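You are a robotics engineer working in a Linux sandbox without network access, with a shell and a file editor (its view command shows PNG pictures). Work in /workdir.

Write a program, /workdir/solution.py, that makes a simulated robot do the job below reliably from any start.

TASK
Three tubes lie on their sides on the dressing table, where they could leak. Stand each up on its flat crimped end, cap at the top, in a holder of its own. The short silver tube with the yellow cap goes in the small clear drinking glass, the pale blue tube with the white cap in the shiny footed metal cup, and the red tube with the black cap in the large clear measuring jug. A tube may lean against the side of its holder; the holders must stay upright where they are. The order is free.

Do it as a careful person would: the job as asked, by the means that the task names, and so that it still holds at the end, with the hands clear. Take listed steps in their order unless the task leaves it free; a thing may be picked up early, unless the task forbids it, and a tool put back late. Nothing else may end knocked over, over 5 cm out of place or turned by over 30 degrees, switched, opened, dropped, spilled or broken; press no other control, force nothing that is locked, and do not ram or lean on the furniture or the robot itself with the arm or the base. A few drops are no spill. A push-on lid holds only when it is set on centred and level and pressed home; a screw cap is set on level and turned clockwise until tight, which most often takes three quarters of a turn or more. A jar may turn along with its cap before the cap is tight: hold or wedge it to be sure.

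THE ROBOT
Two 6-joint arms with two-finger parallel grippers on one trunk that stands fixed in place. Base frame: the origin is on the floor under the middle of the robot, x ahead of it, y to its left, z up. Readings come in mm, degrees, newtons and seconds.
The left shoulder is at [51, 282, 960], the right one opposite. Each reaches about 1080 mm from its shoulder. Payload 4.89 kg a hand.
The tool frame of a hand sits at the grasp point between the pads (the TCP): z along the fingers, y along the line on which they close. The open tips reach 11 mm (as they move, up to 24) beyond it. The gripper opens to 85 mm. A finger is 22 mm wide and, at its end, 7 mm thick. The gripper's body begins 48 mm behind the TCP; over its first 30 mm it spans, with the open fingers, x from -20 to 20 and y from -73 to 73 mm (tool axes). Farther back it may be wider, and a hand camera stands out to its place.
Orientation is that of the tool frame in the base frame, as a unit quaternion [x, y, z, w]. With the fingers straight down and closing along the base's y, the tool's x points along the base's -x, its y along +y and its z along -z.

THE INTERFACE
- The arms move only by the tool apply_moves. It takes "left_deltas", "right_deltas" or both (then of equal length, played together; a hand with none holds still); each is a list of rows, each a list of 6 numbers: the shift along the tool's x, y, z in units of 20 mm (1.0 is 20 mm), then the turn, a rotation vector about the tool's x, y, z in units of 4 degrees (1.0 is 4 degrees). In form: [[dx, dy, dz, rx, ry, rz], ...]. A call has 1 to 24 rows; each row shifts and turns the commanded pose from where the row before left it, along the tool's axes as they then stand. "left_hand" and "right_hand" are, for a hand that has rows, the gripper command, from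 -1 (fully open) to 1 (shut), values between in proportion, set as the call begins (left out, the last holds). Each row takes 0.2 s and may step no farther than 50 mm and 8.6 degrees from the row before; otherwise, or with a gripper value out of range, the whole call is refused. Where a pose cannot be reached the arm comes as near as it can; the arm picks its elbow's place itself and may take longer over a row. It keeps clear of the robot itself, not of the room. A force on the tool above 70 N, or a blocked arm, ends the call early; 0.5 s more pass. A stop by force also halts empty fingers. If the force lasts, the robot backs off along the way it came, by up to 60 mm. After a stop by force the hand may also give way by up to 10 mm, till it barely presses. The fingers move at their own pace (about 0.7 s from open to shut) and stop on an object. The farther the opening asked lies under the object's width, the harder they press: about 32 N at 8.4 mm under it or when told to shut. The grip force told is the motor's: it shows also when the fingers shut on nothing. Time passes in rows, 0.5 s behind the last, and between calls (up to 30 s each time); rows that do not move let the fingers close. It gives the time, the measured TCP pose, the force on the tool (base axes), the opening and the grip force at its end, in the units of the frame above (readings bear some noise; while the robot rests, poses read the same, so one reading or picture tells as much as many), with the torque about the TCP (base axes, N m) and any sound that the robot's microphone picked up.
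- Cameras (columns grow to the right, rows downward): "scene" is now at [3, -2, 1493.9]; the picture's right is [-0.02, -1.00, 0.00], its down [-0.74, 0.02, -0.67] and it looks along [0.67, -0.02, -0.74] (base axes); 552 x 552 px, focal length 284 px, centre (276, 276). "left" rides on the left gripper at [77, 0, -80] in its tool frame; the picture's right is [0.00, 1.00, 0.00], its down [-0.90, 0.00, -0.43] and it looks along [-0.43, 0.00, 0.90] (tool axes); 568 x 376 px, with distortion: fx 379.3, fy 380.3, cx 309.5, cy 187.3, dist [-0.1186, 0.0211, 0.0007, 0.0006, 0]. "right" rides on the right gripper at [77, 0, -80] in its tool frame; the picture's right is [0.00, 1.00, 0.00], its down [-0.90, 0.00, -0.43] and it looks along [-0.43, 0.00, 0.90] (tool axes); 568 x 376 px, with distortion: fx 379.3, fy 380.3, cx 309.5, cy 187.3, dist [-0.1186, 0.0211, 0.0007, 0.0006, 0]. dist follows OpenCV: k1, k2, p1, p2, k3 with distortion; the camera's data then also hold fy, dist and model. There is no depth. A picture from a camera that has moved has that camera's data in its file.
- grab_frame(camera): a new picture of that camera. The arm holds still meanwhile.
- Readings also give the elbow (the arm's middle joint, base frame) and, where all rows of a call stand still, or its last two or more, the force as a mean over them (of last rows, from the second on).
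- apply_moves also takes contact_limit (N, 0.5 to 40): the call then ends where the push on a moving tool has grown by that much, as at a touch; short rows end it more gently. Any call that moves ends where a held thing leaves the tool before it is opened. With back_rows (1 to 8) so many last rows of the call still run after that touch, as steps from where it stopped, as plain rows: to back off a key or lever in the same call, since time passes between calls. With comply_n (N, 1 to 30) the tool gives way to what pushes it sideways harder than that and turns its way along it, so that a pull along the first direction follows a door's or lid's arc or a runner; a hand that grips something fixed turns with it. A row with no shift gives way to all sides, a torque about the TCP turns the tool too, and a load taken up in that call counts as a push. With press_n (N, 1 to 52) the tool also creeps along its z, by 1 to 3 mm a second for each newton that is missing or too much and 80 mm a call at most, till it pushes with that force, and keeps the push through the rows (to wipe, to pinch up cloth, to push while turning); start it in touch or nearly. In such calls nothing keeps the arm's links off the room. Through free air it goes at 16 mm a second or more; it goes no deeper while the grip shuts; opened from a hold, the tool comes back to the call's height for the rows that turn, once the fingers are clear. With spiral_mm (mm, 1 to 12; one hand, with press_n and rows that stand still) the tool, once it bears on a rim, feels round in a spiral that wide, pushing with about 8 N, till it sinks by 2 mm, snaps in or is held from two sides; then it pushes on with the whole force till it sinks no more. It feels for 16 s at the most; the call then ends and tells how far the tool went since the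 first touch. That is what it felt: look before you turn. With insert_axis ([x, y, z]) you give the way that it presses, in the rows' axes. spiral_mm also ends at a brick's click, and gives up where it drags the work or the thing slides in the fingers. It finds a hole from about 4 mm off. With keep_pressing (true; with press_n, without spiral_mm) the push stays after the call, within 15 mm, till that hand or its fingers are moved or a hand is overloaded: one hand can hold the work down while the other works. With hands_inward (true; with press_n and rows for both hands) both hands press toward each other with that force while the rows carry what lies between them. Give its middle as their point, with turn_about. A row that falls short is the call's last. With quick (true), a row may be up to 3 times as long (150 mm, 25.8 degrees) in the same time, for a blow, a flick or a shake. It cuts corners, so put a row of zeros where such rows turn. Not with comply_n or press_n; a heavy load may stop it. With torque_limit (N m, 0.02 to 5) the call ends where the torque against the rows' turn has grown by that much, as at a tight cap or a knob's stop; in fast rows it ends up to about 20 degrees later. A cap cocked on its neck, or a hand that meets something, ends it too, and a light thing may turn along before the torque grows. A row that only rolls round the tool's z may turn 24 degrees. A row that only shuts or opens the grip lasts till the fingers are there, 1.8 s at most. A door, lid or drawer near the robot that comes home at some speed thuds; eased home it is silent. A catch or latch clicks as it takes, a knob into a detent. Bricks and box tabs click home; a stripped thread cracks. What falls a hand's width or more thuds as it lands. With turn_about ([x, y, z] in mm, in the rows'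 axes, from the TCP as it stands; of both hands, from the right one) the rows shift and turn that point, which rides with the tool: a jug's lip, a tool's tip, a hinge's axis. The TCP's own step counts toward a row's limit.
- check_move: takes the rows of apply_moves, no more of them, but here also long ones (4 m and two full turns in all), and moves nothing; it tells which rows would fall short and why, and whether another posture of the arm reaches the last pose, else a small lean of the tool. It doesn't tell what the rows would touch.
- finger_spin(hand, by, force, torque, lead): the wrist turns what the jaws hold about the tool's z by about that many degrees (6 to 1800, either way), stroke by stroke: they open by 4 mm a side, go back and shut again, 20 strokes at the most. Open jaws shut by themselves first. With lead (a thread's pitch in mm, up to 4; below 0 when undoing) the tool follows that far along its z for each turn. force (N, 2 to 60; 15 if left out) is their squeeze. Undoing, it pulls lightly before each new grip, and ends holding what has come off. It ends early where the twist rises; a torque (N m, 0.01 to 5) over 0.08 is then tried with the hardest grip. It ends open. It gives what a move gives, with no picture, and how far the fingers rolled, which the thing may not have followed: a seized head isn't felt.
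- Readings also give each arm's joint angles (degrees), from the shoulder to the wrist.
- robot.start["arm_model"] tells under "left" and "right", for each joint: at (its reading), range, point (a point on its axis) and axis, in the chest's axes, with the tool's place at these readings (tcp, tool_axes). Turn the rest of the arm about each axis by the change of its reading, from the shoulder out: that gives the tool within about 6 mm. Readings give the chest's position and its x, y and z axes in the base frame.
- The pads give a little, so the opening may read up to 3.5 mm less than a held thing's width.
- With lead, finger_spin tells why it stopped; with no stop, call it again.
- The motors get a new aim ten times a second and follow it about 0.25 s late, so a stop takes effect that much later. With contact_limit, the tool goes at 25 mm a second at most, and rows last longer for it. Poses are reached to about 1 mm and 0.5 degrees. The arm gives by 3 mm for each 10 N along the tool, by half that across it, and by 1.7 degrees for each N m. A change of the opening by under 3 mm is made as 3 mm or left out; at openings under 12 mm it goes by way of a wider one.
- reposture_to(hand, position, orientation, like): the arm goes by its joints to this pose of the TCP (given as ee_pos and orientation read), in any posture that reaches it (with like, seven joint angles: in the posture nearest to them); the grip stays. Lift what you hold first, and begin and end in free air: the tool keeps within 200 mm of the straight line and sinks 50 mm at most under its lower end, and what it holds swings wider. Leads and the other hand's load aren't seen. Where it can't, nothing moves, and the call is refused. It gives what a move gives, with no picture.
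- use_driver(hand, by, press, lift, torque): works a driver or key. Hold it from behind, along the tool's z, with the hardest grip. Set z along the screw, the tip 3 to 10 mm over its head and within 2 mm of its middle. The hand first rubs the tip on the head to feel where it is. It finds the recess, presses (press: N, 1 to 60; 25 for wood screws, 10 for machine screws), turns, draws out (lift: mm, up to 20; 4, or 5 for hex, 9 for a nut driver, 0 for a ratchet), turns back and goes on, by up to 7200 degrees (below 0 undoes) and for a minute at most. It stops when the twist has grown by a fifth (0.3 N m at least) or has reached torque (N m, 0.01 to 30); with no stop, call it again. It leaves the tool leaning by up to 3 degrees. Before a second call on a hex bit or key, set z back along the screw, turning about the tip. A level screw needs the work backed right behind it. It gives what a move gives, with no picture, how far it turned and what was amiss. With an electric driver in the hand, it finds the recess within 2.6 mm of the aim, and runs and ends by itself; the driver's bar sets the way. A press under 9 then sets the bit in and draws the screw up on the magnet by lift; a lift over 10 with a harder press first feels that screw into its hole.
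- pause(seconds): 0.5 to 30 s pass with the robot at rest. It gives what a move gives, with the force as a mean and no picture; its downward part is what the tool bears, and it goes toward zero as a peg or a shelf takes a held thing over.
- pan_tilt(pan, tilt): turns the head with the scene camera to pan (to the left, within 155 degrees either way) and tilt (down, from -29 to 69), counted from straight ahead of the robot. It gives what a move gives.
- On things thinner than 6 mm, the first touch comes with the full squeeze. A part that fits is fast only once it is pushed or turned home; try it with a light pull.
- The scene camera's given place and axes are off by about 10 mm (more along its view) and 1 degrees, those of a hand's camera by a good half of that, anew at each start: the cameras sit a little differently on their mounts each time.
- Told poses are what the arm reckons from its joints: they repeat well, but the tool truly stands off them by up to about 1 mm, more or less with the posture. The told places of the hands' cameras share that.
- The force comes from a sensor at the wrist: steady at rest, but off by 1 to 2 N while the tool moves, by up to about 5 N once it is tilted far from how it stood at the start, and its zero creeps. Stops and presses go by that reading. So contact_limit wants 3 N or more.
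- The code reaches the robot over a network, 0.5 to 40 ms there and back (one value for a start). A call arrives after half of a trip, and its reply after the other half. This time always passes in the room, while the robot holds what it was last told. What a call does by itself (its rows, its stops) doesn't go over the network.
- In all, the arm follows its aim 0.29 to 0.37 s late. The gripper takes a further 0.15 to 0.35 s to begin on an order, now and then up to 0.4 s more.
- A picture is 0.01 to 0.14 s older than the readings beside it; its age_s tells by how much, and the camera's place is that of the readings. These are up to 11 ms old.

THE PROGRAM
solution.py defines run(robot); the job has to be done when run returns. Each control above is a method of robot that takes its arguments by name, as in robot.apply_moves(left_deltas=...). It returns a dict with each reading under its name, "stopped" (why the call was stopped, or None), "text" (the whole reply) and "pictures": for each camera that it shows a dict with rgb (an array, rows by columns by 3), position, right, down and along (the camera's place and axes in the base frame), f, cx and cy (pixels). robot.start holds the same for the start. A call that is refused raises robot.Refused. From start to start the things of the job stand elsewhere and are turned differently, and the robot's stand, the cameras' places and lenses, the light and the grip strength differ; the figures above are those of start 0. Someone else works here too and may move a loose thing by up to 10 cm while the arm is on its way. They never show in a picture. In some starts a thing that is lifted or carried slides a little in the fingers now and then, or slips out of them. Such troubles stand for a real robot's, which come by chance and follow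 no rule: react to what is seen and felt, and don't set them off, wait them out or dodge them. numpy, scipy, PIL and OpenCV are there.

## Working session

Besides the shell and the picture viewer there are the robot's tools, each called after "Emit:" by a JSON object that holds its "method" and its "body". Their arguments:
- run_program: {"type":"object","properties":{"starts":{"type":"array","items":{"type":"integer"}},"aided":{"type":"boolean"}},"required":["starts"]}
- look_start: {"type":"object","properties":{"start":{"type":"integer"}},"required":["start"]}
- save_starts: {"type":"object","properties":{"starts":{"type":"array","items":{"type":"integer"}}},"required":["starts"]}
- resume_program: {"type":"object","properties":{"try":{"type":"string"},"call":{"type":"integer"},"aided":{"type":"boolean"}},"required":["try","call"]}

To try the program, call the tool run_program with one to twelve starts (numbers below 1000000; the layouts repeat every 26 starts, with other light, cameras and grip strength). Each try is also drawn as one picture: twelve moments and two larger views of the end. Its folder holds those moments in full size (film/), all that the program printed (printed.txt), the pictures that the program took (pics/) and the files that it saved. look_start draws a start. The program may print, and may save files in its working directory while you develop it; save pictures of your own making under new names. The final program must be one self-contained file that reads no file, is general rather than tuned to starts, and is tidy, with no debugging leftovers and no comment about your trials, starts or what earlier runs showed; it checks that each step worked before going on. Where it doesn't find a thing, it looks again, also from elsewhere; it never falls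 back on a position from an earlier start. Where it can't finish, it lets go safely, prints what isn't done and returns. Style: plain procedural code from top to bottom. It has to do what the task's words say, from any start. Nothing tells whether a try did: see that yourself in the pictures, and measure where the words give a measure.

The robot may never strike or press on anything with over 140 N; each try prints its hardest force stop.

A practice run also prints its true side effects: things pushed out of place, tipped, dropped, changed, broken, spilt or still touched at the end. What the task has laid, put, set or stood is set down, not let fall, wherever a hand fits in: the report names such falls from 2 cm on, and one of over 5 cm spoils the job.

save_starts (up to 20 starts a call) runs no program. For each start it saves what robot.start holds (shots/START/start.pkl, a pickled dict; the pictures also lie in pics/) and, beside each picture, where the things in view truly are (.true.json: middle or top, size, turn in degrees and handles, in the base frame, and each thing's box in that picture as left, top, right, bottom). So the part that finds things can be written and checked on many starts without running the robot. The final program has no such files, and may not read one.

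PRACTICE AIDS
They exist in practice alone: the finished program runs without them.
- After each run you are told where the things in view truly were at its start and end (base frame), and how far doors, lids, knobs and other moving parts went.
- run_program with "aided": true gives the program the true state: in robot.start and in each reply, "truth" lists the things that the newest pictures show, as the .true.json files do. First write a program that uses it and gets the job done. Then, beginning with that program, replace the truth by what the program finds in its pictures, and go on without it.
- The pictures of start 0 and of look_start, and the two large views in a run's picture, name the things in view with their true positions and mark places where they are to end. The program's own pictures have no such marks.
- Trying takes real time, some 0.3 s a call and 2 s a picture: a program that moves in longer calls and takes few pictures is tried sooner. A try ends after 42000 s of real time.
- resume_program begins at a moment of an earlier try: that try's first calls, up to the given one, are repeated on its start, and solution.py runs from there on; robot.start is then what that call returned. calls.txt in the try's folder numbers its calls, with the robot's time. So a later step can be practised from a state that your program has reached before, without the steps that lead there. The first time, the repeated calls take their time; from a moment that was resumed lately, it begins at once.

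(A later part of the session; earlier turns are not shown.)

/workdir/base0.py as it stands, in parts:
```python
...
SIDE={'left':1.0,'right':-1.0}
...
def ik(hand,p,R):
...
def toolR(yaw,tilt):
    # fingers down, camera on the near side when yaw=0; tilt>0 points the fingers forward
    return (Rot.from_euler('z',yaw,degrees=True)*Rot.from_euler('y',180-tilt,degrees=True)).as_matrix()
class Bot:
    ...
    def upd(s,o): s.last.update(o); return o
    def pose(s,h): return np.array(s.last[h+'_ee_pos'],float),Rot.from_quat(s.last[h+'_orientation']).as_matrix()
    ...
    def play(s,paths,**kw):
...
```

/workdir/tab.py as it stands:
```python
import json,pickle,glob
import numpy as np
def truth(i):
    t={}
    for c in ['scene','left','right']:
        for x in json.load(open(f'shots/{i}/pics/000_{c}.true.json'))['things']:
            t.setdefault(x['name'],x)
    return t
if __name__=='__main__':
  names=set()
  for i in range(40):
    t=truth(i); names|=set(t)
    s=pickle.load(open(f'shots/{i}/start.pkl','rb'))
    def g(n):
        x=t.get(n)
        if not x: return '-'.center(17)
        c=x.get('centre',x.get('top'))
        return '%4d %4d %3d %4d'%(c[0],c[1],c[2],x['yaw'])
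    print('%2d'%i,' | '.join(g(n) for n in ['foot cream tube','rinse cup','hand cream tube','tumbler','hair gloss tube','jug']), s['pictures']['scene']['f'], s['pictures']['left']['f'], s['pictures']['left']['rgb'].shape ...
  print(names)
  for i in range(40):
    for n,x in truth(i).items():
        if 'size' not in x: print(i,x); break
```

Emit:
{"method": "run_program", "body": {"starts": [0,1,2,3,4,5,6,7,8,9,10,11]}}

```text
start 0: the program ran to its end; ended at 17 s after 18 calls; force stops 0; side effects: none; picture: runs/005_start0/film.png
truly, at the start (base frame, mm): foot cream tube middle [793.0, 73.0, 830.0], turned 81.0 degrees; rinse cup top [895.0, -73.0, 826.0], turned -108.0 degrees; hand cream tube middle [905.0, 268.0, 829.0], turned -99.0 degrees; tumbler top [759.0, 362.0, 834.0], turned -9.0 degrees; hair gloss tube middle [744.0, -195.0, 829.0], turned 88.0 degrees; jug top [709.0, -395.0, 824.0], turned 6.0 degrees; measuring jug middle [724.0, -394.0, 892.0], turned 6.0 degrees; toothbrush tumbler middle [759.0, 362.0, 871.0], turned -9.0 degrees; hair gloss cap middle [817.0, -198.0, 834.0], turned 88.0 degrees
truly, at the end (base frame, mm): foot cream tube middle [793.0, 73.0, 830.0], turned 81.0 degrees; rinse cup top [895.0, -73.0, 826.0], turned -108.0 degrees; hand cream tube middle [905.0, 268.0, 829.0], turned -99.0 degrees; tumbler top [759.0, 362.0, 834.0], turned -9.0 degrees; hair gloss tube middle [744.0, -195.0, 829.0], turned 88.0 degrees; jug top [709.0, -395.0, 824.0], turned 6.0 degrees; measuring jug middle [724.0, -394.0, 892.0], turned 6.0 degrees
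truly, parts that move: towel warmer door turns from 0 (shut) to 80 (open) degrees: -0 at the start, -0 to -0 on the way, -0 at the end
[([519.7, 330.1, 1099.6], [-0.001, 0.985, -0.001, 0.174]), ([520.1, -329.8, 1100.3], [0.002, 0.985, -0.001, 0.174])]
[([600.2, 429.9, 1250.0], [0.001, 1.0, 0.0, -0.002]), ([600.5, -430.3, 1249.8], [0.0, 1.0, 0.003, -0.001])]
[([760.3, 480.0, 1220.6], [0.573, 0.82, 0.0, 0.0]), ([760.0, -479.6, 1220.1], [-0.574, 0.819, -0.001, 0.0])]
[([739.8, 300.0, 1200.1], [-0.001, 0.992, 0.002, -0.127]), ([739.8, -300.3, 1199.4], [-0.002, 0.992, -0.003, -0.13])]
[([759.6, 180.2, 1220.0], [-0.571, 0.821, 0.002, -0.003]), ([760.4, -179.5, 1220.5], [0.574, 0.819, 0.002, -0.002])]
[([620.1, 150.0, 1249.1], [-0.001, 1.0, -0.002, 0.03]), ([619.7, -149.5, 1249.4], [0.003, 1.0, -0.001, 0.028])]

start 1: the program ran to its end; ended at 17 s after 18 calls; force stops 0; side effects: none; picture: runs/005_start1/film.png
truly, at the start (base frame, mm): foot cream tube middle [777.0, 206.0, 830.0], turned 22.0 degrees; rinse cup top [828.0, -145.0, 826.0], turned -4.0 degrees; hand cream tube middle [707.0, 361.0, 829.0], turned 44.0 degrees; tumbler top [653.0, 205.0, 834.0], turned 82.0 degrees; hair gloss tube middle [704.0, 91.0, 829.0], turned -169.0 degrees; jug top [714.0, -356.0, 824.0], turned 41.0 degrees; hand cream cap middle [664.0, 406.0, 836.0], turned 44.0 degrees; toothbrush tumbler middle [653.0, 205.0, 871.0], turned 82.0 degrees; measuring jug middle [725.0, -346.0, 892.0], turned 41.0 degrees; foot cream cap middle [755.0, 256.0, 837.0], turned 22.0 degrees; hair gloss cap middle [689.0, 164.0, 835.0], turned -169.0 degrees; rinsing glass middle [828.0, -145.0, 868.0], turned -4.0 degrees
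truly, at the end (base frame, mm): foot cream tube middle [777.0, 206.0, 830.0], turned 22.0 degrees; rinse cup top [828.0, -145.0, 826.0], turned -4.0 degrees; hand cream tube middle [707.0, 361.0, 829.0], turned 44.0 degrees; tumbler top [653.0, 205.0, 834.0], turned 82.0 degrees; hair gloss tube middle [704.0, 91.0, 829.0], turned -169.0 degrees; jug top [714.0, -356.0, 824.0], turned 41.0 degrees; toothbrush tumbler middle [653.0, 205.0, 871.0], turned 82.0 degrees; hair gloss cap middle [689.0, 164.0, 835.0], turned -169.0 degrees; measuring jug middle [725.0, -346.0, 892.0], turned 41.0 degrees; rinsing glass middle [828.0, -145.0, 868.0], turned -4.0 degrees; foot cream cap middle [755.0, 256.0, 837.0], turned 22.0 degrees
truly, parts that move: towel warmer door turns from 0 (shut) to 80 (open) degrees: -0 at the start, -0 to -0 on the way, -0 at the end
[([519.5, 330.1, 1100.0], [-0.001, 0.985, 0.001, 0.172]), ([520.0, -329.6, 1099.8], [0.001, 0.985, 0.001, 0.175])]
[([599.9, 430.3, 1250.5], [0.001, 1.0, -0.002, 0.001]), ([600.7, -429.4, 1250.7], [-0.001, 1.0, 0.0, -0.002])]
[([760.1, 479.5, 1220.1], [0.573, 0.82, 0.001, 0.002]), ([759.8, -480.0, 1220.2], [-0.573, 0.82, 0.0, 0.0])]
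[([739.3, 300.8, 1199.3], [0.001, 0.991, 0.003, -0.132]), ([739.7, -300.8, 1199.1], [-0.001, 0.992, -0.002, -0.13])]
[([760.2, 179.4, 1220.3], [-0.572, 0.82, 0.0, 0.0]), ([760.2, -179.4, 1219.9], [0.573, 0.82, 0.0, -0.001])]
[([620.3, 149.4, 1249.8], [-0.002, 1.0, -0.002, 0.025]), ([619.9, -150.2, 1250.3], [0.001, 1.0, 0.001, 0.03])]

start 2: the program ran to its end; ended at 18 s after 18 calls; force stops 0; side effects: none; picture: runs/005_start2/film.png
truly, at the start (base frame, mm): foot cream tube middle [685.0, 154.0, 830.0], turned 64.0 degrees; rinse cup top [778.0, -172.0, 826.0], turned -105.0 degrees; hand cream tube middle [900.0, 312.0, 829.0], turned 156.0 degrees; tumbler top [763.0, 319.0, 834.0], turned 172.0 degrees; hair gloss tube middle [794.0, -240.0, 829.0], turned -59.0 degrees; jug top [750.0, -542.0, 824.0], turned -178.0 degrees; rinsing glass middle [778.0, -172.0, 868.0], turned -105.0 degrees; foot cream cap middle [636.0, 177.0, 837.0], turned 64.0 degrees; measuring jug middle [735.0, -543.0, 892.0], turned -178.0 degrees; hair gloss cap middle [857.0, -203.0, 835.0], turned -59.0 degrees; toothbrush tumbler middle [763.0, 319.0, 871.0], turned 172.0 degrees; sponge middle [940.0, -260.0, 836.0]; makeup brush middle [930.0, -420.0, 836.0], turned 90.0 degrees
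truly, at the end (base frame, mm): foot cream tube middle [685.0, 154.0, 830.0], turned 64.0 degrees; rinse cup top [778.0, -172.0, 826.0], turned -105.0 degrees; hand cream tube middle [900.0, 312.0, 829.0], turned 156.0 degrees; tumbler top [763.0, 319.0, 834.0], turned 172.0 degrees; hair gloss tube middle [794.0, -240.0, 829.0], turned -59.0 degrees; jug top [750.0, -542.0, 824.0], turned -178.0 degrees; foot cream cap middle [636.0, 177.0, 837.0], turned 64.0 degrees; rinsing glass middle [778.0, -172.0, 868.0], turned -105.0 degrees
truly, parts that move: towel warmer door turns from 0 (shut) to 80 (open) degrees: -0 at the start, -0 to -0 on the way, -0 at the end; towel warmer switch turns from -10 (shut) to 10 (open) degrees: -10 at the start, -10 to -10 on the way, -10 at the end; cleaner start button slides from 0 (shut) to 3 (open) mm: -0 at the start, -0 to -0 on the way, -0 at the end
[([519.6, 330.3, 1099.9], [0.0, 0.985, 0.0, 0.173]), ([520.3, -330.2, 1100.4], [-0.002, 0.985, 0.001, 0.174])]
[([599.6, 429.4, 1250.1], [0.0, 1.0, 0.002, 0.003]), ([598.8, -430.7, 1249.6], [0.001, 1.0, 0.0, 0.001])]
[([759.7, 480.0, 1219.5], [0.572, 0.82, -0.002, 0.0]), ([760.2, -479.6, 1219.9], [-0.573, 0.82, 0.0, -0.002])]
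[([739.9, 300.5, 1200.5], [0.003, 0.991, 0.0, -0.132]), ([740.0, -300.6, 1199.8], [0.0, 0.992, 0.001, -0.13])]
[([760.4, 180.0, 1219.8], [-0.574, 0.819, 0.001, 0.0]), ([760.3, -180.0, 1219.9], [0.575, 0.818, 0.0, -0.001])]
[([620.4, 150.0, 1249.1], [-0.003, 1.0, 0.0, 0.028]), ([619.7, -150.1, 1249.7], [-0.001, 1.0, -0.002, 0.027])]

start 3: the program ran to its end; ended at 18 s after 18 calls; force stops 0; side effects: none; picture: runs/005_start3/film.png
truly, at the start (base frame, mm): foot cream tube middle [816.0, 289.0, 830.0], turned -98.0 degrees; rinse cup top [855.0, -35.0, 826.0], turned -35.0 degrees; hand cream tube middle [784.0, 464.0, 829.0], turned -7.0 degrees; tumbler top [907.0, 532.0, 834.0], turned 35.0 degrees; hair gloss tube middle [720.0, -35.0, 829.0], turned 3.0 degrees; jug top [777.0, -295.0, 824.0], turned -31.0 degrees; hand cream cap middle [792.0, 526.0, 836.0], turned -7.0 degrees; foot cream cap middle [762.0, 295.0, 837.0], turned -98.0 degrees; toothbrush tumbler middle [907.0, 532.0, 871.0], turned 35.0 degrees; hair gloss cap middle [723.0, -108.0, 835.0], turned 3.0 degrees
truly, at the end (base frame, mm): foot cream tube middle [816.0, 289.0, 830.0], turned -98.0 degrees; rinse cup top [855.0, -35.0, 826.0], turned -35.0 degrees; hand cream tube middle [784.0, 464.0, 829.0], turned -7.0 degrees; tumbler top [907.0, 532.0, 834.0], turned 35.0 degrees; hair gloss tube middle [720.0, -35.0, 829.0], turned 3.0 degrees; jug top [777.0, -295.0, 824.0], turned -31.0 degrees; measuring jug middle [790.0, -302.0, 892.0], turned -31.0 degrees; hair gloss cap middle [723.0, -108.0, 835.0], turned 3.0 degrees
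truly, parts that move: towel warmer door turns from 0 (shut) to 80 (open) degrees: -0 at the start, -0 to -0 on the way, -0 at the end
[([520.1, 330.0, 1099.8], [-0.002, 0.985, 0.0, 0.174]), ([520.2, -330.2, 1100.2], [-0.001, 0.985, 0.0, 0.175])]
[([600.0, 429.2, 1250.3], [0.003, 1.0, 0.001, 0.0]), ([599.5, -430.2, 1249.3], [0.001, 1.0, 0.001, -0.002])]
[([760.5, 480.3, 1219.0], [0.574, 0.819, 0.0, -0.001]), ([760.0, -479.9, 1220.5], [-0.573, 0.82, 0.001, -0.001])]
[([740.4, 299.5, 1201.0], [0.001, 0.992, -0.002, -0.129]), ([740.4, -300.1, 1199.8], [-0.002, 0.992, -0.002, -0.13])]
[([760.6, 180.3, 1219.3], [-0.574, 0.819, 0.0, -0.002]), ([760.2, -179.8, 1220.3], [0.574, 0.819, 0.003, 0.002])]
[([620.0, 150.4, 1249.7], [0.0, 1.0, 0.001, 0.026]), ([620.4, -150.1, 1250.5], [0.001, 1.0, -0.002, 0.024])]

start 4: the program ran to its end; ended at 18 s after 18 calls; force stops 0; side effects: none; picture: runs/005_start4/film.png
truly, at the start (base frame, mm): foot cream tube middle [864.0, 235.0, 830.0], turned -25.0 degrees; rinse cup top [793.0, 21.0, 826.0], turned -19.0 degrees; hand cream tube middle [820.0, 320.0, 829.0], turned 108.0 degrees; tumbler top [983.0, 306.0, 834.0], turned 30.0 degrees; hair gloss tube middle [864.0, -90.0, 829.0], turned 33.0 degrees; jug top [795.0, -440.0, 824.0], turned 97.0 degrees; rinsing glass middle [793.0, 21.0, 868.0], turned -19.0 degrees; hair gloss cap middle [824.0, -28.0, 834.0], turned 33.0 degrees; foot cream cap middle [839.0, 186.0, 837.0], turned -25.0 degrees; hand cream cap middle [880.0, 340.0, 836.0], turned 108.0 degrees
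truly, at the end (base frame, mm): foot cream tube middle [864.0, 235.0, 830.0], turned -25.0 degrees; rinse cup top [793.0, 21.0, 826.0], turned -19.0 degrees; hand cream tube middle [820.0, 320.0, 829.0], turned 108.0 degrees; tumbler top [983.0, 306.0, 834.0], turned 30.0 degrees; hair gloss tube middle [864.0, -90.0, 829.0], turned 33.0 degrees; jug top [795.0, -440.0, 824.0], turned 97.0 degrees; rinsing glass middle [793.0, 21.0, 868.0], turned -19.0 degrees
[([519.9, 330.3, 1100.2], [0.0, 0.985, 0.0, 0.174]), ([519.6, -329.8, 1100.1], [0.001, 0.985, 0.0, 0.174])]
[([599.5, 429.8, 1249.7], [-0.001, 1.0, 0.002, 0.002]), ([600.6, -430.2, 1249.8], [-0.001, 1.0, 0.0, 0.001])]
[([760.4, 480.2, 1219.1], [0.573, 0.82, -0.003, 0.0]), ([759.7, -479.9, 1219.8], [-0.573, 0.82, 0.001, -0.001])]
[([739.1, 299.8, 1199.8], [0.003, 0.991, 0.002, -0.131]), ([739.7, -299.9, 1200.1], [-0.003, 0.992, -0.003, -0.13])]
[([760.6, 179.9, 1220.6], [-0.576, 0.818, -0.001, 0.0]), ([760.8, -180.2, 1219.9], [0.575, 0.818, 0.001, -0.001])]
[([620.2, 150.0, 1249.4], [-0.001, 1.0, 0.002, 0.025]), ([620.3, -150.2, 1250.5], [0.003, 1.0, 0.003, 0.028])]

start 5: the program ran to its end; ended at 17 s after 18 calls; force stops 0; side effects: none; picture: runs/005_start5/film.png
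truly, at the start (base frame, mm): foot cream tube middle [868.0, 176.0, 830.0], turned -19.0 degrees; rinse cup top [809.0, 17.0, 826.0], turned 26.0 degrees; hand cream tube middle [756.0, 224.0, 829.0], turned 130.0 degrees; tumbler top [743.0, 496.0, 834.0], turned -146.0 degrees; hair gloss tube middle [797.0, -308.0, 829.0], turned -165.0 degrees; hand cream cap middle [708.0, 184.0, 836.0], turned 130.0 degrees; measuring jug middle [754.0, -486.0, 892.0], turned -96.0 degrees; toothbrush tumbler middle [743.0, 496.0, 871.0], turned -146.0 degrees; hair gloss cap middle [817.0, -379.0, 834.0], turned -165.0 degrees; rinsing glass middle [809.0, 17.0, 868.0], turned 26.0 degrees; foot cream cap middle [886.0, 227.0, 837.0], turned -19.0 degrees
truly, at the end (base frame, mm): foot cream tube middle [868.0, 176.0, 830.0], turned -19.0 degrees; rinse cup top [809.0, 17.0, 826.0], turned 26.0 degrees; hand cream tube middle [756.0, 224.0, 829.0], turned 130.0 degrees; tumbler top [743.0, 496.0, 834.0], turned -146.0 degrees; hair gloss tube middle [797.0, -308.0, 829.0], turned -165.0 degrees; jug top [756.0, -471.0, 824.0], turned -96.0 degrees; hand cream cap middle [708.0, 184.0, 836.0], turned 130.0 degrees
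truly, parts that move: towel warmer door turns from 0 (shut) to 80 (open) degrees: -0 at the start, -0 to -0 on the way, -0 at the end
[([519.9, 330.0, 1099.7], [0.0, 0.984, 0.002, 0.176]), ([520.0, -330.0, 1099.8], [-0.001, 0.985, -0.001, 0.173])]
[([600.7, 430.4, 1249.4], [0.001, 1.0, -0.002, -0.001]), ([599.6, -430.3, 1249.9], [0.001, 1.0, 0.003, 0.0])]
[([760.0, 480.5, 1219.7], [0.574, 0.819, -0.001, 0.0]), ([759.8, -480.8, 1220.4], [-0.574, 0.819, 0.0, -0.001])]
[([739.3, 299.8, 1199.3], [-0.001, 0.991, 0.002, -0.132]), ([740.7, -300.1, 1199.9], [0.0, 0.992, -0.001, -0.128])]
[([760.5, 180.3, 1220.3], [-0.575, 0.818, 0.0, 0.0]), ([759.7, -179.6, 1219.3], [0.574, 0.819, -0.002, -0.003])]
[([619.6, 149.8, 1249.5], [0.0, 1.0, -0.002, 0.028]), ([620.0, -150.7, 1249.1], [0.0, 1.0, 0.001, 0.027])]

start 6: the program ran to its end; ended at 18 s after 18 calls; force stops 0; side effects: none; picture: runs/005_start6/film.png
truly, at the start (base frame, mm): foot cream tube middle [850.0, 141.0, 830.0], turned -78.0 degrees; rinse cup top [932.0, 25.0, 826.0], turned -6.0 degrees; hand cream tube middle [1074.0, 140.0, 829.0], turned -94.0 degrees; tumbler top [922.0, 242.0, 834.0], turned -114.0 degrees; hair gloss tube middle [809.0, -121.0, 829.0], turned 153.0 degrees; jug top [783.0, -453.0, 824.0], turned 17.0 degrees; toothbrush tumbler middle [922.0, 242.0, 871.0], turned -114.0 degrees; measuring jug middle [797.0, -449.0, 892.0], turned 17.0 degrees; foot cream cap middle [903.0, 153.0, 837.0], turned -78.0 degrees
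truly, at the end (base frame, mm): foot cream tube middle [850.0, 141.0, 830.0], turned -78.0 degrees; rinse cup top [932.0, 25.0, 826.0], turned -6.0 degrees; hand cream tube middle [1074.0, 140.0, 829.0], turned -94.0 degrees; tumbler top [922.0, 242.0, 834.0], turned -114.0 degrees; hair gloss tube middle [809.0, -121.0, 829.0], turned 153.0 degrees; jug top [783.0, -453.0, 824.0], turned 17.0 degrees
truly, parts that move: light switch turns from -6 (shut) to 6 (open) degrees: 6 at the start, 6 to 6 on the way, 6 at the end
[([519.4, 329.4, 1099.4], [0.002, 0.985, 0.001, 0.174]), ([519.5, -329.6, 1100.3], [-0.001, 0.985, -0.001, 0.174])]
[([600.0, 431.4, 1250.0], [-0.001, 1.0, -0.001, 0.0]), ([600.4, -431.6, 1248.9], [0.002, 1.0, 0.004, -0.002])]
[([760.0, 479.8, 1219.9], [0.571, 0.821, 0.002, -0.001]), ([760.6, -479.6, 1221.0], [-0.574, 0.819, -0.003, 0.001])]
[([739.0, 300.3, 1201.4], [0.003, 0.991, -0.003, -0.13]), ([738.9, -299.6, 1200.1], [0.0, 0.991, -0.002, -0.13])]
[([760.4, 180.8, 1219.4], [-0.575, 0.818, 0.001, -0.002]), ([760.7, -180.5, 1219.7], [0.574, 0.819, -0.001, -0.002])]
[([620.1, 149.9, 1249.6], [-0.001, 1.0, 0.002, 0.029]), ([620.0, -150.5, 1250.3], [0.002, 1.0, 0.002, 0.028])]

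start 7: the program ran to its end; ended at 18 s after 18 calls; force stops 0; side effects: none; picture: runs/005_start7/film.png
truly, at the start (base frame, mm): foot cream tube middle [929.0, 192.0, 832.0], turned 89.0 degrees; rinse cup top [712.0, 20.0, 826.0], turned 45.0 degrees; hand cream tube middle [896.0, 282.0, 829.0], turned 105.0 degrees; tumbler top [743.0, 564.0, 834.0], turned 25.0 degrees; hair gloss tube middle [885.0, -59.0, 829.0], turned 85.0 degrees; jug top [754.0, -341.0, 824.0], turned -37.0 degrees; rinsing glass middle [712.0, 20.0, 868.0], turned 45.0 degrees; measuring jug middle [766.0, -350.0, 892.0], turned -37.0 degrees; toothbrush tumbler middle [743.0, 564.0, 871.0], turned 25.0 degrees; hand cream cap middle [836.0, 266.0, 836.0], turned 105.0 degrees
truly, at the end (base frame, mm): foot cream tube middle [929.0, 192.0, 832.0], turned 89.0 degrees; rinse cup top [712.0, 20.0, 826.0], turned 45.0 degrees; hand cream tube middle [896.0, 282.0, 829.0], turned 105.0 degrees; tumbler top [743.0, 564.0, 834.0], turned 25.0 degrees; hair gloss tube middle [885.0, -59.0, 829.0], turned 85.0 degrees; jug top [754.0, -341.0, 824.0], turned -37.0 degrees; rinsing glass middle [712.0, 20.0, 868.0], turned 45.0 degrees; measuring jug middle [766.0, -350.0, 892.0], turned -37.0 degrees
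truly, parts that move: towel warmer door turns from 0 (shut) to 80 (open) degrees: -0 at the start, -0 to -0 on the way, -0 at the end
[([519.9, 330.3, 1100.1], [0.0, 0.985, -0.002, 0.175]), ([520.2, -329.9, 1099.8], [0.002, 0.985, -0.001, 0.174])]
[([600.4, 429.5, 1249.5], [0.0, 1.0, 0.001, -0.001]), ([600.6, -430.0, 1250.0], [0.0, 1.0, 0.001, 0.001])]
[([759.7, 480.4, 1220.3], [0.573, 0.82, 0.0, -0.002]), ([759.6, -479.6, 1219.9], [-0.573, 0.819, 0.002, -0.002])]
[([739.9, 299.3, 1199.9], [0.001, 0.991, 0.001, -0.131]), ([739.3, -299.8, 1199.9], [-0.003, 0.992, -0.002, -0.129])]
[([760.5, 180.4, 1220.9], [-0.574, 0.819, 0.0, 0.001]), ([760.9, -180.1, 1219.8], [0.575, 0.818, 0.0, 0.0])]
[([620.0, 149.9, 1249.2], [0.001, 1.0, -0.002, 0.027]), ([619.5, -150.7, 1249.6], [0.002, 1.0, 0.001, 0.026])]

start 8: the program ran to its end; ended at 18 s after 18 calls; force stops 0; side effects: none; picture: runs/005_start8/film.png
truly, at the start (base frame, mm): foot cream tube middle [736.0, -13.0, 830.0], turned 117.0 degrees; rinse cup top [640.0, -220.0, 826.0], turned 131.0 degrees; hand cream tube middle [882.0, 149.0, 829.0], turned 164.0 degrees; tumbler top [791.0, 320.0, 834.0], turned 25.0 degrees; hair gloss tube middle [767.0, -271.0, 829.0], turned -178.0 degrees; jug top [686.0, -519.0, 824.0], turned 43.0 degrees; rinsing glass middle [640.0, -220.0, 868.0], turned 131.0 degrees; measuring jug middle [697.0, -509.0, 892.0], turned 43.0 degrees; foot cream cap middle [687.0, -37.0, 837.0], turned 117.0 degrees; toothbrush tumbler middle [791.0, 320.0, 871.0], turned 25.0 degrees; hair gloss cap middle [769.0, -345.0, 834.0], turned -178.0 degrees; hand cream cap middle [864.0, 89.0, 836.0], turned 164.0 degrees
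truly, at the end (base frame, mm): foot cream tube middle [736.0, -13.0, 830.0], turned 117.0 degrees; rinse cup top [640.0, -220.0, 826.0], turned 131.0 degrees; hand cream tube middle [882.0, 149.0, 829.0], turned 164.0 degrees; tumbler top [791.0, 320.0, 834.0], turned 25.0 degrees; hair gloss tube middle [767.0, -271.0, 829.0], turned -178.0 degrees; jug top [686.0, -519.0, 824.0], turned 43.0 degrees; rinsing glass middle [640.0, -220.0, 868.0], turned 131.0 degrees; foot cream cap middle [687.0, -37.0, 837.0], turned 117.0 degrees
truly, parts that move: towel warmer door turns from 0 (shut) to 80 (open) degrees: -0 at the start, -0 to -0 on the way, -0 at the end; towel warmer switch turns from -10 (shut) to 10 (open) degrees: -10 at the start, -10 to -10 on the way, -10 at the end; cleaner start button slides from 0 (shut) to 3 (open) mm: -0 at the start, -0 to -0 on the way, -0 at the end
[([520.3, 330.1, 1100.3], [0.001, 0.985, -0.001, 0.173]), ([519.7, -329.8, 1100.1], [0.0, 0.985, 0.002, 0.174])]
[([599.8, 430.0, 1250.1], [-0.001, 1.0, 0.002, -0.001]), ([600.0, -429.5, 1249.7], [0.0, 1.0, -0.003, -0.001])]
[([759.7, 480.6, 1220.0], [0.572, 0.82, 0.0, 0.0]), ([760.7, -479.7, 1220.5], [-0.573, 0.82, 0.001, -0.001])]
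[([739.9, 299.3, 1200.3], [0.001, 0.992, -0.002, -0.129]), ([739.7, -300.1, 1200.4], [0.001, 0.992, -0.001, -0.129])]
[([760.3, 180.1, 1219.8], [-0.574, 0.819, 0.002, 0.001]), ([760.1, -180.1, 1220.7], [0.572, 0.82, 0.002, 0.0])]
[([619.9, 150.3, 1249.8], [0.001, 1.0, -0.002, 0.027]), ([619.4, -149.9, 1250.4], [0.001, 1.0, 0.0, 0.024])]

start 9: the program ran to its end; ended at 17 s after 18 calls; force stops 0; side effects: none; picture: runs/005_start9/film.png
truly, at the start (base frame, mm): foot cream tube middle [841.0, 105.0, 830.0], turned -161.0 degrees; rinse cup top [706.0, 85.0, 826.0], turned -166.0 degrees; hand cream tube middle [717.0, 314.0, 829.0], turned -8.0 degrees; tumbler top [715.0, 506.0, 834.0], turned 47.0 degrees; hair gloss tube middle [771.0, -100.0, 829.0], turned -85.0 degrees; jug top [752.0, -361.0, 824.0], turned -44.0 degrees; hand cream cap middle [727.0, 376.0, 836.0], turned -8.0 degrees; measuring jug middle [763.0, -371.0, 892.0], turned -44.0 degrees; toothbrush tumbler middle [715.0, 506.0, 871.0], turned 47.0 degrees; rinsing glass middle [706.0, 85.0, 868.0], turned -166.0 degrees; hair gloss cap middle [844.0, -93.0, 834.0], turned -85.0 degrees
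truly, at the end (base frame, mm): foot cream tube middle [841.0, 105.0, 830.0], turned -161.0 degrees; rinse cup top [706.0, 85.0, 826.0], turned -166.0 degrees; hand cream tube middle [717.0, 314.0, 829.0], turned -8.0 degrees; tumbler top [715.0, 506.0, 834.0], turned 47.0 degrees; hair gloss tube middle [771.0, -100.0, 829.0], turned -85.0 degrees; rinsing glass middle [706.0, 85.0, 868.0], turned -166.0 degrees; measuring jug middle [763.0, -371.0, 892.0], turned -44.0 degrees
truly, parts that move: towel warmer door turns from 0 (shut) to 80 (open) degrees: -0 at the start, -0 to -0 on the way, -0 at the end
[([519.3, 330.2, 1099.7], [0.0, 0.985, 0.0, 0.174]), ([519.7, -329.6, 1099.8], [0.0, 0.985, 0.001, 0.174])]
[([600.2, 429.7, 1250.7], [0.0, 1.0, -0.002, 0.002]), ([599.2, -430.2, 1250.4], [0.001, 1.0, -0.001, -0.001])]
[([760.2, 479.8, 1219.7], [0.572, 0.82, -0.001, -0.004]), ([760.9, -480.2, 1219.7], [-0.574, 0.819, -0.001, 0.001])]
[([739.9, 300.7, 1199.0], [0.002, 0.992, 0.002, -0.127]), ([740.4, -300.2, 1199.6], [0.001, 0.991, 0.0, -0.131])]
[([759.7, 179.9, 1220.4], [-0.572, 0.82, 0.001, 0.0]), ([759.3, -179.7, 1221.3], [0.573, 0.82, 0.0, 0.001])]
[([620.5, 149.4, 1250.1], [-0.003, 1.0, -0.003, 0.024]), ([620.2, -150.1, 1250.0], [0.0, 1.0, 0.001, 0.025])]

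start 10: the program ran to its end; ended at 18 s after 18 calls; force stops 0; side effects: none; picture: runs/005_start10/film.png
truly, at the start (base frame, mm): foot cream tube middle [923.0, 213.0, 830.0], turned -169.0 degrees; rinse cup top [853.0, 23.0, 826.0], turned -48.0 degrees; hand cream tube middle [846.0, 281.0, 829.0], turned -39.0 degrees; tumbler top [964.0, 287.0, 834.0], turned -173.0 degrees; hair gloss tube middle [863.0, -207.0, 829.0], turned -177.0 degrees; jug top [789.0, -359.0, 824.0], turned 30.0 degrees; measuring jug middle [802.0, -352.0, 892.0], turned 30.0 degrees; rinsing glass middle [853.0, 23.0, 868.0], turned -48.0 degrees; hand cream cap middle [885.0, 330.0, 836.0], turned -39.0 degrees; hair gloss cap middle [868.0, -281.0, 835.0], turned -177.0 degrees; foot cream cap middle [912.0, 267.0, 837.0], turned -169.0 degrees
truly, at the end (base frame, mm): foot cream tube middle [923.0, 213.0, 830.0], turned -169.0 degrees; rinse cup top [853.0, 23.0, 826.0], turned -48.0 degrees; hand cream tube middle [846.0, 281.0, 829.0], turned -39.0 degrees; tumbler top [964.0, 287.0, 834.0], turned -173.0 degrees; hair gloss tube middle [863.0, -207.0, 829.0], turned -177.0 degrees; jug top [789.0, -359.0, 824.0], turned 30.0 degrees
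truly, parts that move: towel warmer door turns from 0 (shut) to 80 (open) degrees: -0 at the start, -0 to -0 on the way, -0 at the end
[([519.8, 330.1, 1100.2], [-0.001, 0.985, -0.001, 0.173]), ([519.8, -329.7, 1100.0], [0.002, 0.984, 0.0, 0.176])]
[([600.5, 429.1, 1250.1], [0.001, 1.0, 0.001, 0.0]), ([601.5, -430.3, 1249.9], [0.0, 1.0, 0.0, -0.002])]
[([759.8, 480.4, 1220.1], [0.574, 0.819, 0.0, 0.003]), ([760.1, -479.0, 1219.6], [-0.574, 0.819, 0.003, -0.001])]
[([739.7, 299.8, 1200.0], [-0.002, 0.991, 0.004, -0.131]), ([739.6, -300.3, 1199.5], [-0.001, 0.992, -0.002, -0.127])]
[([759.9, 180.0, 1220.0], [-0.571, 0.821, -0.001, -0.003]), ([759.8, -180.3, 1219.4], [0.575, 0.818, 0.0, -0.001])]
[([620.2, 149.6, 1249.6], [-0.002, 1.0, -0.002, 0.026]), ([620.2, -150.3, 1250.3], [0.0, 1.0, 0.0, 0.027])]

start 11: the program ran to its end; ended at 18 s after 18 calls; force stops 0; side effects: none; picture: runs/005_start11/film.png
truly, at the start (base frame, mm): foot cream tube middle [768.0, -8.0, 830.0], turned 75.0 degrees; rinse cup top [666.0, -89.0, 826.0], turned -70.0 degrees; hand cream tube middle [754.0, 92.0, 829.0], turned -97.0 degrees; tumbler top [751.0, 439.0, 834.0], turned -54.0 degrees; hair gloss tube middle [634.0, -371.0, 829.0], turned 168.0 degrees; jug top [700.0, -550.0, 824.0], turned 130.0 degrees; rinsing glass middle [666.0, -89.0, 868.0], turned -70.0 degrees; hair gloss cap middle [618.0, -443.0, 834.0], turned 168.0 degrees; foot cream cap middle [716.0, 7.0, 837.0], turned 75.0 degrees; measuring jug middle [691.0, -539.0, 892.0], turned 130.0 degrees; hand cream cap middle [817.0, 84.0, 836.0], turned -97.0 degrees; toothbrush tumbler middle [751.0, 439.0, 871.0], turned -54.0 degrees
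truly, at the end (base frame, mm): foot cream tube middle [768.0, -8.0, 830.0], turned 75.0 degrees; rinse cup top [666.0, -89.0, 826.0], turned -70.0 degrees; hand cream tube middle [754.0, 92.0, 829.0], turned -97.0 degrees; tumbler top [751.0, 439.0, 834.0], turned -54.0 degrees; hair gloss tube middle [634.0, -371.0, 829.0], turned 168.0 degrees; jug top [700.0, -550.0, 824.0], turned 130.0 degrees; rinsing glass middle [666.0, -89.0, 868.0], turned -70.0 degrees; foot cream cap middle [716.0, 7.0, 837.0], turned 75.0 degrees
truly, parts that move: towel warmer door turns from 0 (shut) to 80 (open) degrees: -0 at the start, -0 to -0 on the way, -0 at the end; towel warmer switch turns from -10 (shut) to 10 (open) degrees: -10 at the start, -10 to -10 on the way, -10 at the end; cleaner start button slides from 0 (shut) to 3 (open) mm: -0 at the start, -0 to -0 on the way, -0 at the end
[([520.1, 329.6, 1099.1], [0.001, 0.985, 0.0, 0.172]), ([519.8, -329.7, 1100.4], [-0.001, 0.985, -0.001, 0.174])]
[([598.4, 430.6, 1250.9], [-0.002, 1.0, -0.001, 0.001]), ([599.8, -430.6, 1249.4], [0.001, 1.0, 0.001, 0.0])]
[([760.7, 479.5, 1220.3], [0.574, 0.819, 0.001, 0.001]), ([760.2, -480.6, 1220.2], [-0.573, 0.82, -0.001, 0.001])]
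[([740.2, 300.4, 1200.1], [0.0, 0.991, 0.002, -0.131]), ([739.6, -299.9, 1200.1], [-0.001, 0.992, 0.0, -0.13])]
[([759.6, 180.0, 1220.7], [-0.574, 0.819, 0.0, -0.001]), ([760.8, -179.6, 1219.6], [0.574, 0.819, 0.0, -0.003])]
[([621.1, 150.1, 1249.0], [0.0, 1.0, 0.0, 0.027]), ([619.7, -149.9, 1249.6], [0.0, 1.0, -0.002, 0.026])]
```

```bash
cd /workdir; cat > data.py <<'E'
import json,glob,pickle,os,numpy as np,cv2
from tab import truth
def load_pic(f):
    d=json.load(open(f[:-4]+'.json'))
    p={k:(np.array(v,float) if isinstance(v,list) else v) for k,v in d.items()}
    p['rgb']=cv2.imread(f)[:,:,::-1].copy(); p['file']=f
    return p
def load_run(d,cams=('left','right'),first=1):
    out=[]
    for f in sorted(glob.glob(d+'/pics/*.png')):
        n,c=os.path.basename(f)[:-4].split('_')[:2]
        if c in cams and int(n)>=first: out.append((c,load_pic(f)))
    return out
def full_truth(i):
    t={}
    for j in range(i%26,40,26): t.update(truth(j))
    return t
E
cat > cal0.py <<'E'
from data import *
from scipy.optimize import least_squares
from scipy.spatial.transform import Rotation as Rot
import itertools,time,sys
def K(p): return np.array([[p['f'],0,p['cx']],[0,p['fy'],p['cy']],[0,0,1]])
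def Rm(p): return Rot.from_matrix(np.stack([p['right'],p['down'],p['along']],1)).as_matrix()
def feats(p):
    g=cv2.cvtColor(p['rgb'],cv2.COLOR_RGB2GRAY)
    m=np.full(g.shape,255,np.uint8); m[235:,:205]=0; m[235:,415:]=0
    k,d=cv2.SIFT_create(1500,contrastThreshold=0.015,enable_precise_upscale=True).detectAndCompute(g,m)
    uv=np.array([x.pt for x in k]); n=cv2.undistortPoints(uv[:,None],K(p),p['dist'])[:,0]
    r=np.c_[n,np.ones(len(n))]; d=np.sqrt(d/d.sum(1,keepdims=True))
    return r/np.linalg.norm(r,axis=1,keepdims=True),d
def calib(views,verbose=True):
    F=[feats(p) for c,p in views]; Rs=np.array([Rm(p) for c,p in views]); Cs=np.array([p['position'] for c,p in views]); H=np.array([c=='right' for c,p in views],int)
    I=[];A=[];B=[]
    for i,j in itertools.combinations(range(len(views)),2):
        S=F[i][1]@F[j][1].T; b=S.argmax(1); ok=S.argmax(0)[b]==np.arange(len(b))
        top=np.sort(S,1)[:,-2:]; ok&=(2-2*top[:,1])<0.64*(2-2*top[:,0])
        I+=[(i,j)]*ok.sum(); A.append(F[i][0][ok]); B.append(F[j][0][b[ok]])
    I=np.array(I);A=np.vstack(A);B=np.vstack(B)
    def tri(x):
        x=x.reshape(2,6); R=Rs@Rot.from_rotvec(x[H,3:],degrees=True).as_matrix(); C=Cs+np.einsum('nij,nj->ni',Rs,x[H,:3])
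        a=np.einsum('nij,nj->ni',R[I[:,0]],A); b=np.einsum('nij,nj->ni',R[I[:,1]],B); d=C[I[:,1]]-C[I[:,0]]
        n=np.cross(a,b); s=np.linalg.norm(n,axis=1); n/=s[:,None]
        ta=(np.cross(d,b)*n).sum(1)/s; tb=(np.cross(d,a)*n).sum(1)/s
        return 380*(d*n).sum(1)/np.hypot(ta,tb),ta,tb,C[I[:,0]]+a*ta[:,None]
    x=np.zeros(12); e,ta,tb,P=tri(x); ok=(abs(e)<20)&(ta>150)&(tb>150)&(ta<2000)&(P[:,2]>-50)
    I,A,B=I[ok],A[ok],B[ok]
    for sc in (4,1.5,0.6):
        r=least_squares(lambda x:np.r_[tri(x)[0],x/np.tile([4,4,4,.5,.5,.5],2)*0.5],x,loss='cauchy',f_scale=sc); x=r.x
    e=tri(x)[0]; sd=np.sqrt(np.diag(np.linalg.inv(r.jac.T@r.jac)))*0.6
    if verbose: print(len(e),(abs(e)<1).sum(),np.median(abs(e)).round(2),x.round(2).tolist(),sd.round(2)[:6].tolist())
    return x.reshape(2,6),tri(x)[3][abs(e)<0.7]
if __name__=='__main__':
    out={}
    for i in range(12):
        t=time.time(); out[i]=calib(load_run(f'runs/005_start{i}'))
    print(time.time()-t)
    calib(load_run('runs/004_start0'))
    pickle.dump(out,open('cal0.pkl','wb'))
E
python3 cal0.py
```

```text
432 242 0.78 [1.41, -2.96, 1.39, 0.33, -0.26, 0.59, -3.85, 0.02, 9.06, 0.17, -0.55, 0.37] [1.07, 1.15, 1.18, 0.13, 0.1, 0.11]
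272 143 0.94 [-1.26, 0.91, 13.54, 0.56, 0.01, 0.39, -3.79, 0.6, 9.23, -0.5, 0.58, -0.06] [1.26, 1.58, 1.29, 0.19, 0.13, 0.12]
456 251 0.84 [-1.67, 3.34, -9.87, -0.28, -0.38, -0.38, 3.05, -0.22, -0.2, -0.22, -0.09, 0.3] [1.05, 1.15, 1.18, 0.12, 0.1, 0.08]
375 199 0.93 [2.41, 0.14, 3.96, 0.12, -0.26, 0.48, -2.16, -1.61, 2.38, 0.01, 0.58, -0.03] [1.02, 1.08, 1.27, 0.11, 0.1, 0.11]
437 251 0.69 [0.63, 2.59, 5.76, -0.29, 0.42, -0.21, -0.21, -1.76, 9.48, -0.1, -0.39, -0.53] [0.77, 1.19, 1.52, 0.08, 0.06, 0.07]
511 291 0.75 [0.11, 4.67, 0.75, -0.22, 0.12, -0.14, -0.41, 6.51, -3.86, 0.2, 0.02, 0.41] [0.89, 1.06, 1.09, 0.11, 0.08, 0.06]
421 233 0.78 [0.3, 0.44, 0.29, -0.01, 0.55, 0.31, 1.02, -3.82, -10.95, -0.41, -0.15, 0.42] [1.22, 1.25, 1.47, 0.11, 0.09, 0.08]
372 218 0.64 [-1.03, 4.8, -2.67, -0.14, 0.48, 0.19, -1.96, 0.96, -1.55, 0.42, -0.52, 0.04] [1.44, 1.08, 1.38, 0.11, 0.14, 0.1]
395 211 0.84 [3.49, 3.88, 4.12, -0.07, -0.24, 0.3, -0.44, -0.37, 0.57, -0.2, 0.1, -0.38] [1.11, 1.42, 1.16, 0.14, 0.1, 0.07]
326 162 1.01 [1.83, 0.6, 4.95, 0.56, 0.0, 0.26, 2.14, 4.01, 0.67, 0.17, -0.02, 0.98] [1.16, 1.5, 1.96, 0.15, 0.11, 0.11]
411 225 0.84 [2.92, -6.56, 0.97, 0.08, 0.13, 0.56, -0.4, 1.92, 3.48, -0.31, 0.34, -0.14] [0.96, 1.3, 1.25, 0.12, 0.08, 0.09]
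446 209 1.12 [-1.34, 5.62, 7.36, -0.09, -0.03, 0.63, 2.56, -1.13, 1.62, 0.13, -0.13, -0.51] [1.15, 1.47, 1.28, 0.14, 0.09, 0.11]
0.5583195686340332
446 262 0.62 [0.45, -2.5, 0.88, 0.26, -0.17, 0.71, -3.64, -0.05, 8.05, 0.1, -0.57, 0.4] [0.73, 0.9, 1.09, 0.09, 0.06, 0.07]
```

```bash
cd /workdir; cat > prof.py <<'E'
from cal0 import *
from scipy.ndimage import map_coordinates
cal=pickle.load(open('cal0.pkl','rb'))
def cams(i,d=None):
    out=[]
    for c,p in load_run(d or f'runs/005_start{i}'):
        x=cal[i][0][int(c=='right')]; R=Rm(p)
        out.append(dict(p,C=p['position']+R@x[:3],R=R@Rot.from_rotvec(x[3:],degrees=True).as_matrix(),hand=c))
    return out
def proj(v,P):
    q=(P-v['C'])@v['R']; x=q[...,0]/q[...,2]; y=q[...,1]/q[...,2]; r2=x*x+y*y; k1,k2,p1,p2,_=v['dist']; s=1+k1*r2+k2*r2*r2
    return np.stack([v['f']*(x*s+2*p1*x*y+p2*(r2+2*x*x))+v['cx'],v['fy']*(y*s+p1*(r2+2*y*y)+2*p2*x*y)+v['cy']],-1)
def vis(uv): return (uv[...,0]>2)&(uv[...,0]<565)&(uv[...,1]>2)&(uv[...,1]<373)&~((uv[...,1]>240)&((uv[...,0]<200)|(uv[...,0]>420)))
def samp(im,uv): return cv2.remap(im,uv[...,0].astype(np.float32),uv[...,1].astype(np.float32),cv2.INTER_LINEAR)
if __name__=='__main__':
  outs=[]
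  for name in ['rinse cup','tumbler','jug']:
    r,z=np.meshgrid(np.arange(0,80,.25),np.arange(160,-10,-.25)); acc=0;cnt=0; acc2=0;cnt2=0
    for i in range(12):
        c=np.array(full_truth(i)[name]['top']); c[2]=820
        for v in cams(i):
            if not vis(proj(v,c+[0,0,50])): continue
            g=cv2.cvtColor(v['rgb'],cv2.COLOR_RGB2GRAY).astype(np.float32); g=cv2.GaussianBlur(g,(0,0),0.7)
            m=np.minimum(np.hypot(cv2.Sobel(g,-1,1,0),cv2.Sobel(g,-1,0,1))/8,6)
            d=c-v['C']; az=np.arctan2(d[1],d[0]); dist=np.hypot(*d[:2])
            for a in np.radians(np.arange(0,360,20)):
                uv=proj(v,c+np.stack([r*np.cos(a+az),r*np.sin(a+az),z],-1)); w=vis(uv); acc=acc+samp(m,uv)*w; cnt=cnt+w
            if dist>330:
              for s in(-1,1):
                a=az+s*(np.pi/2+np.arcsin(r/dist)); uv=proj(v,c+np.stack([r*np.cos(a),r*np.sin(a),z],-1)); w=vis(uv); acc2=acc2+samp(m,uv)*w; cnt2=cnt2+w
    for A in (acc/cnt,acc2/cnt2):
        im=cv2.cvtColor(cv2.normalize(A,None,0,255,cv2.NORM_MINMAX).astype(np.uint8),cv2.COLOR_GRAY2BGR)
        for k in range(0,80,10): im[::4,k*4]=(0,160,255); cv2.putText(im,str(k),(k*4+2,12),0,0.4,(0,255,255))
        for k in range(0,160,10): im[(160-k)*4,::4]=(0,160,255); cv2.putText(im,str(k),(2,(160-k)*4-2),0,0.4,(0,255,255))
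        outs.append(im)
  cv2.imwrite('v/a.png',np.hstack(outs))
E
time python3 prof.py
```

```text
real	0m29.164s
user	0m30.331s
sys	0m0.776s
```

View /workdir/v/a.png

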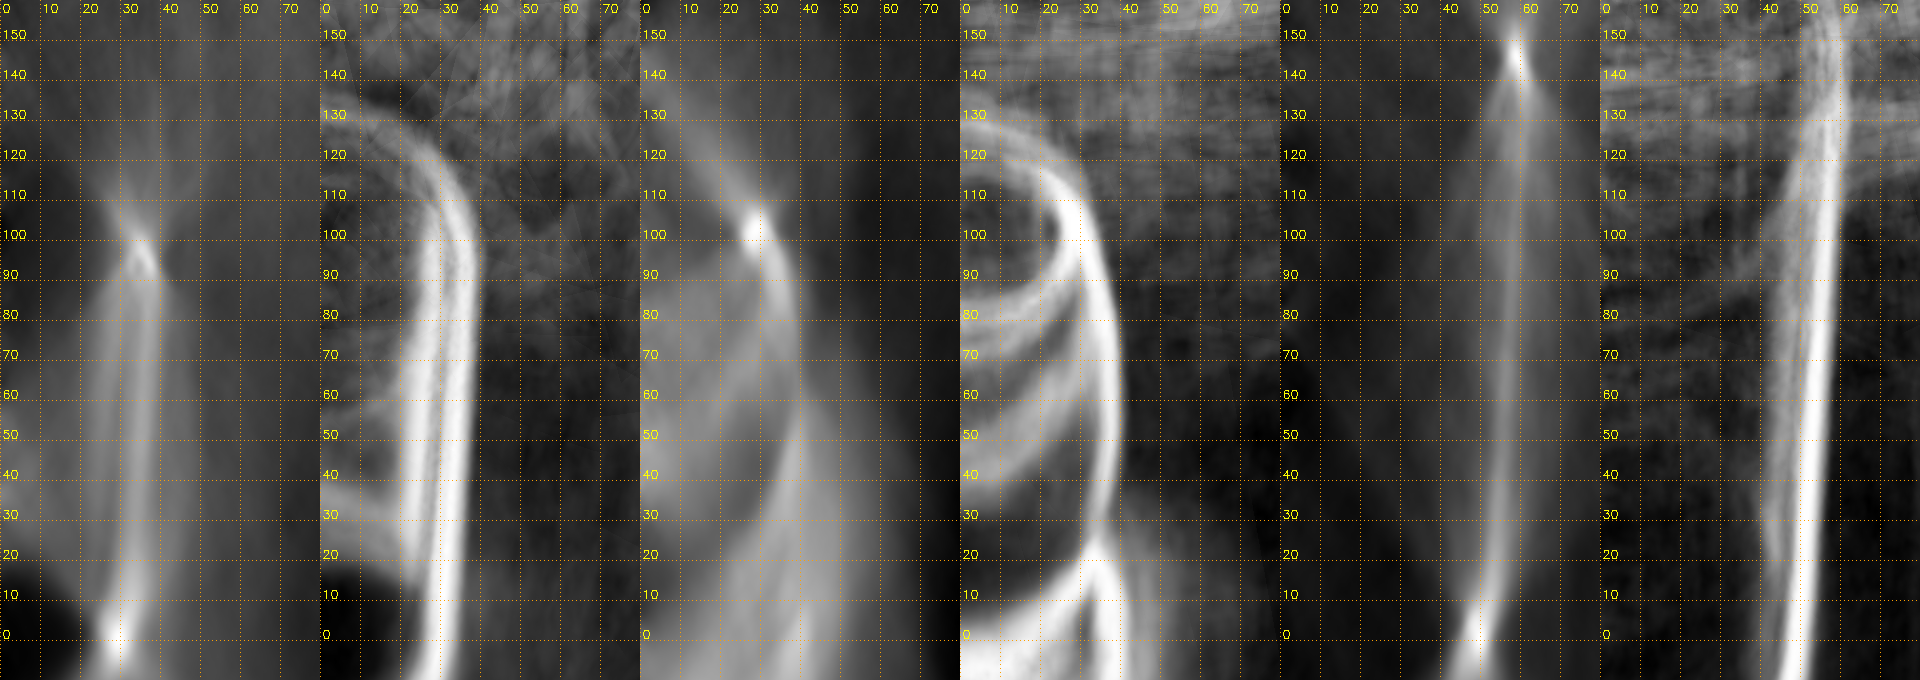

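```bash
cd /workdir; cat > exp2.py <<'E'
def unit(v): return v/np.linalg.norm(v)
def run(robot):
    b=Bot(robot)
    log=open('log.txt','w')
    def say(h,tag):
        o=b.last; print(tag,o['clock'],o[h+'_ee_pos'],'F',o[h+'_force'],'M',o[h+'_moment'],'w',o[h+'_width'],o[h+'_grip_force'],o['stopped'],file=log,flush=True)
    def go(h,p,R,j=False,step=40,**kw):
        pp=(b.jpath if j else b.lpath)(h,np.array(p,float),R,step); return b.play({h:pp+pp[-1:]},**kw)
    def snap(h): robot.grab_frame(camera=h)
    jobs=[('left',(816,289,830),(762,295,837),112,(855,-35,826),-30,8),('left',(784,464,829),(792,526,836),128,(907,532,834),10,5),('right',(720,-35,829),(723,-108,835),150,(777,-295,824),10,10)]
    for h,mid,cap,L,hold,yaw,lean in jobs:
        mid,cap,hold=map(lambda v:np.array(v,float),(mid,cap,hold)); a=unit(cap-mid)
        th=42; R=toolR(np.degrees(np.arctan2(a[1],a[0])),-th)
        p=cap-3*a-R[:,2]*16
        print(h,ik(h,p,R).round(),file=log)
        g=lambda w:{h+'_hand':1-w/42.5}
        pre=p-R[:,2]*90
        go(h,pre+[0,0,120],R,True,**g(55)); snap(h)
        go(h,pre,R); snap(h); say(h,'pre')
        go(h,p,R,step=10,contact_limit=8); say(h,'at'); snap(h)
        b.upd(robot.apply_moves(**{h+'_deltas':[[0]*6]},**g(0))); say(h,'shut'); snap(h)
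        p1,R1=b.pose(h); al=R1.T@a; crimp=R1.T@(cap-L*a-p1)
        go(h,p+[0,0,270],R); say(h,'lift'); snap(h)
        phi=np.degrees(np.arctan2(-al[0],-al[2])); R2=toolR(yaw,phi-lean)
        p2=hold-R2@crimp
        top=p2+[0,0,165 if L==150 else 120]
        print(phi,ik(h,top,R2).round(),file=log)
        go(h,top-[100*np.cos(np.radians(yaw)),100*np.sin(np.radians(yaw)),0],R2,True); say(h,'back'); snap(h)
        go(h,top,R2); say(h,'top'); snap(h); snap('scene')
        go(h,p2+[0,0,50],R2,step=15,contact_limit=4); say(h,'mid'); snap(h)
        go(h,p2-[0,0,8],R2,step=3,contact_limit=4); say(h,'down'); snap(h)
        b.upd(robot.apply_moves(**{h+'_deltas':[[0]*6]*2},**g(44))); say(h,'open'); snap(h)
        p3,R3=b.pose(h)
        go(h,p3-R3[:,2]*60,R3,step=10); say(h,'out'); snap(h)
        go(h,p3-R3[:,2]*120+[0,0,100],R3); snap(h)
        go(h,(520,330*SIDE[h],1150),toolR(0,10),True,**g(85))
    snap('scene')
E
cat base0.py exp2.py > solution.py
```

```text
(no output)
```

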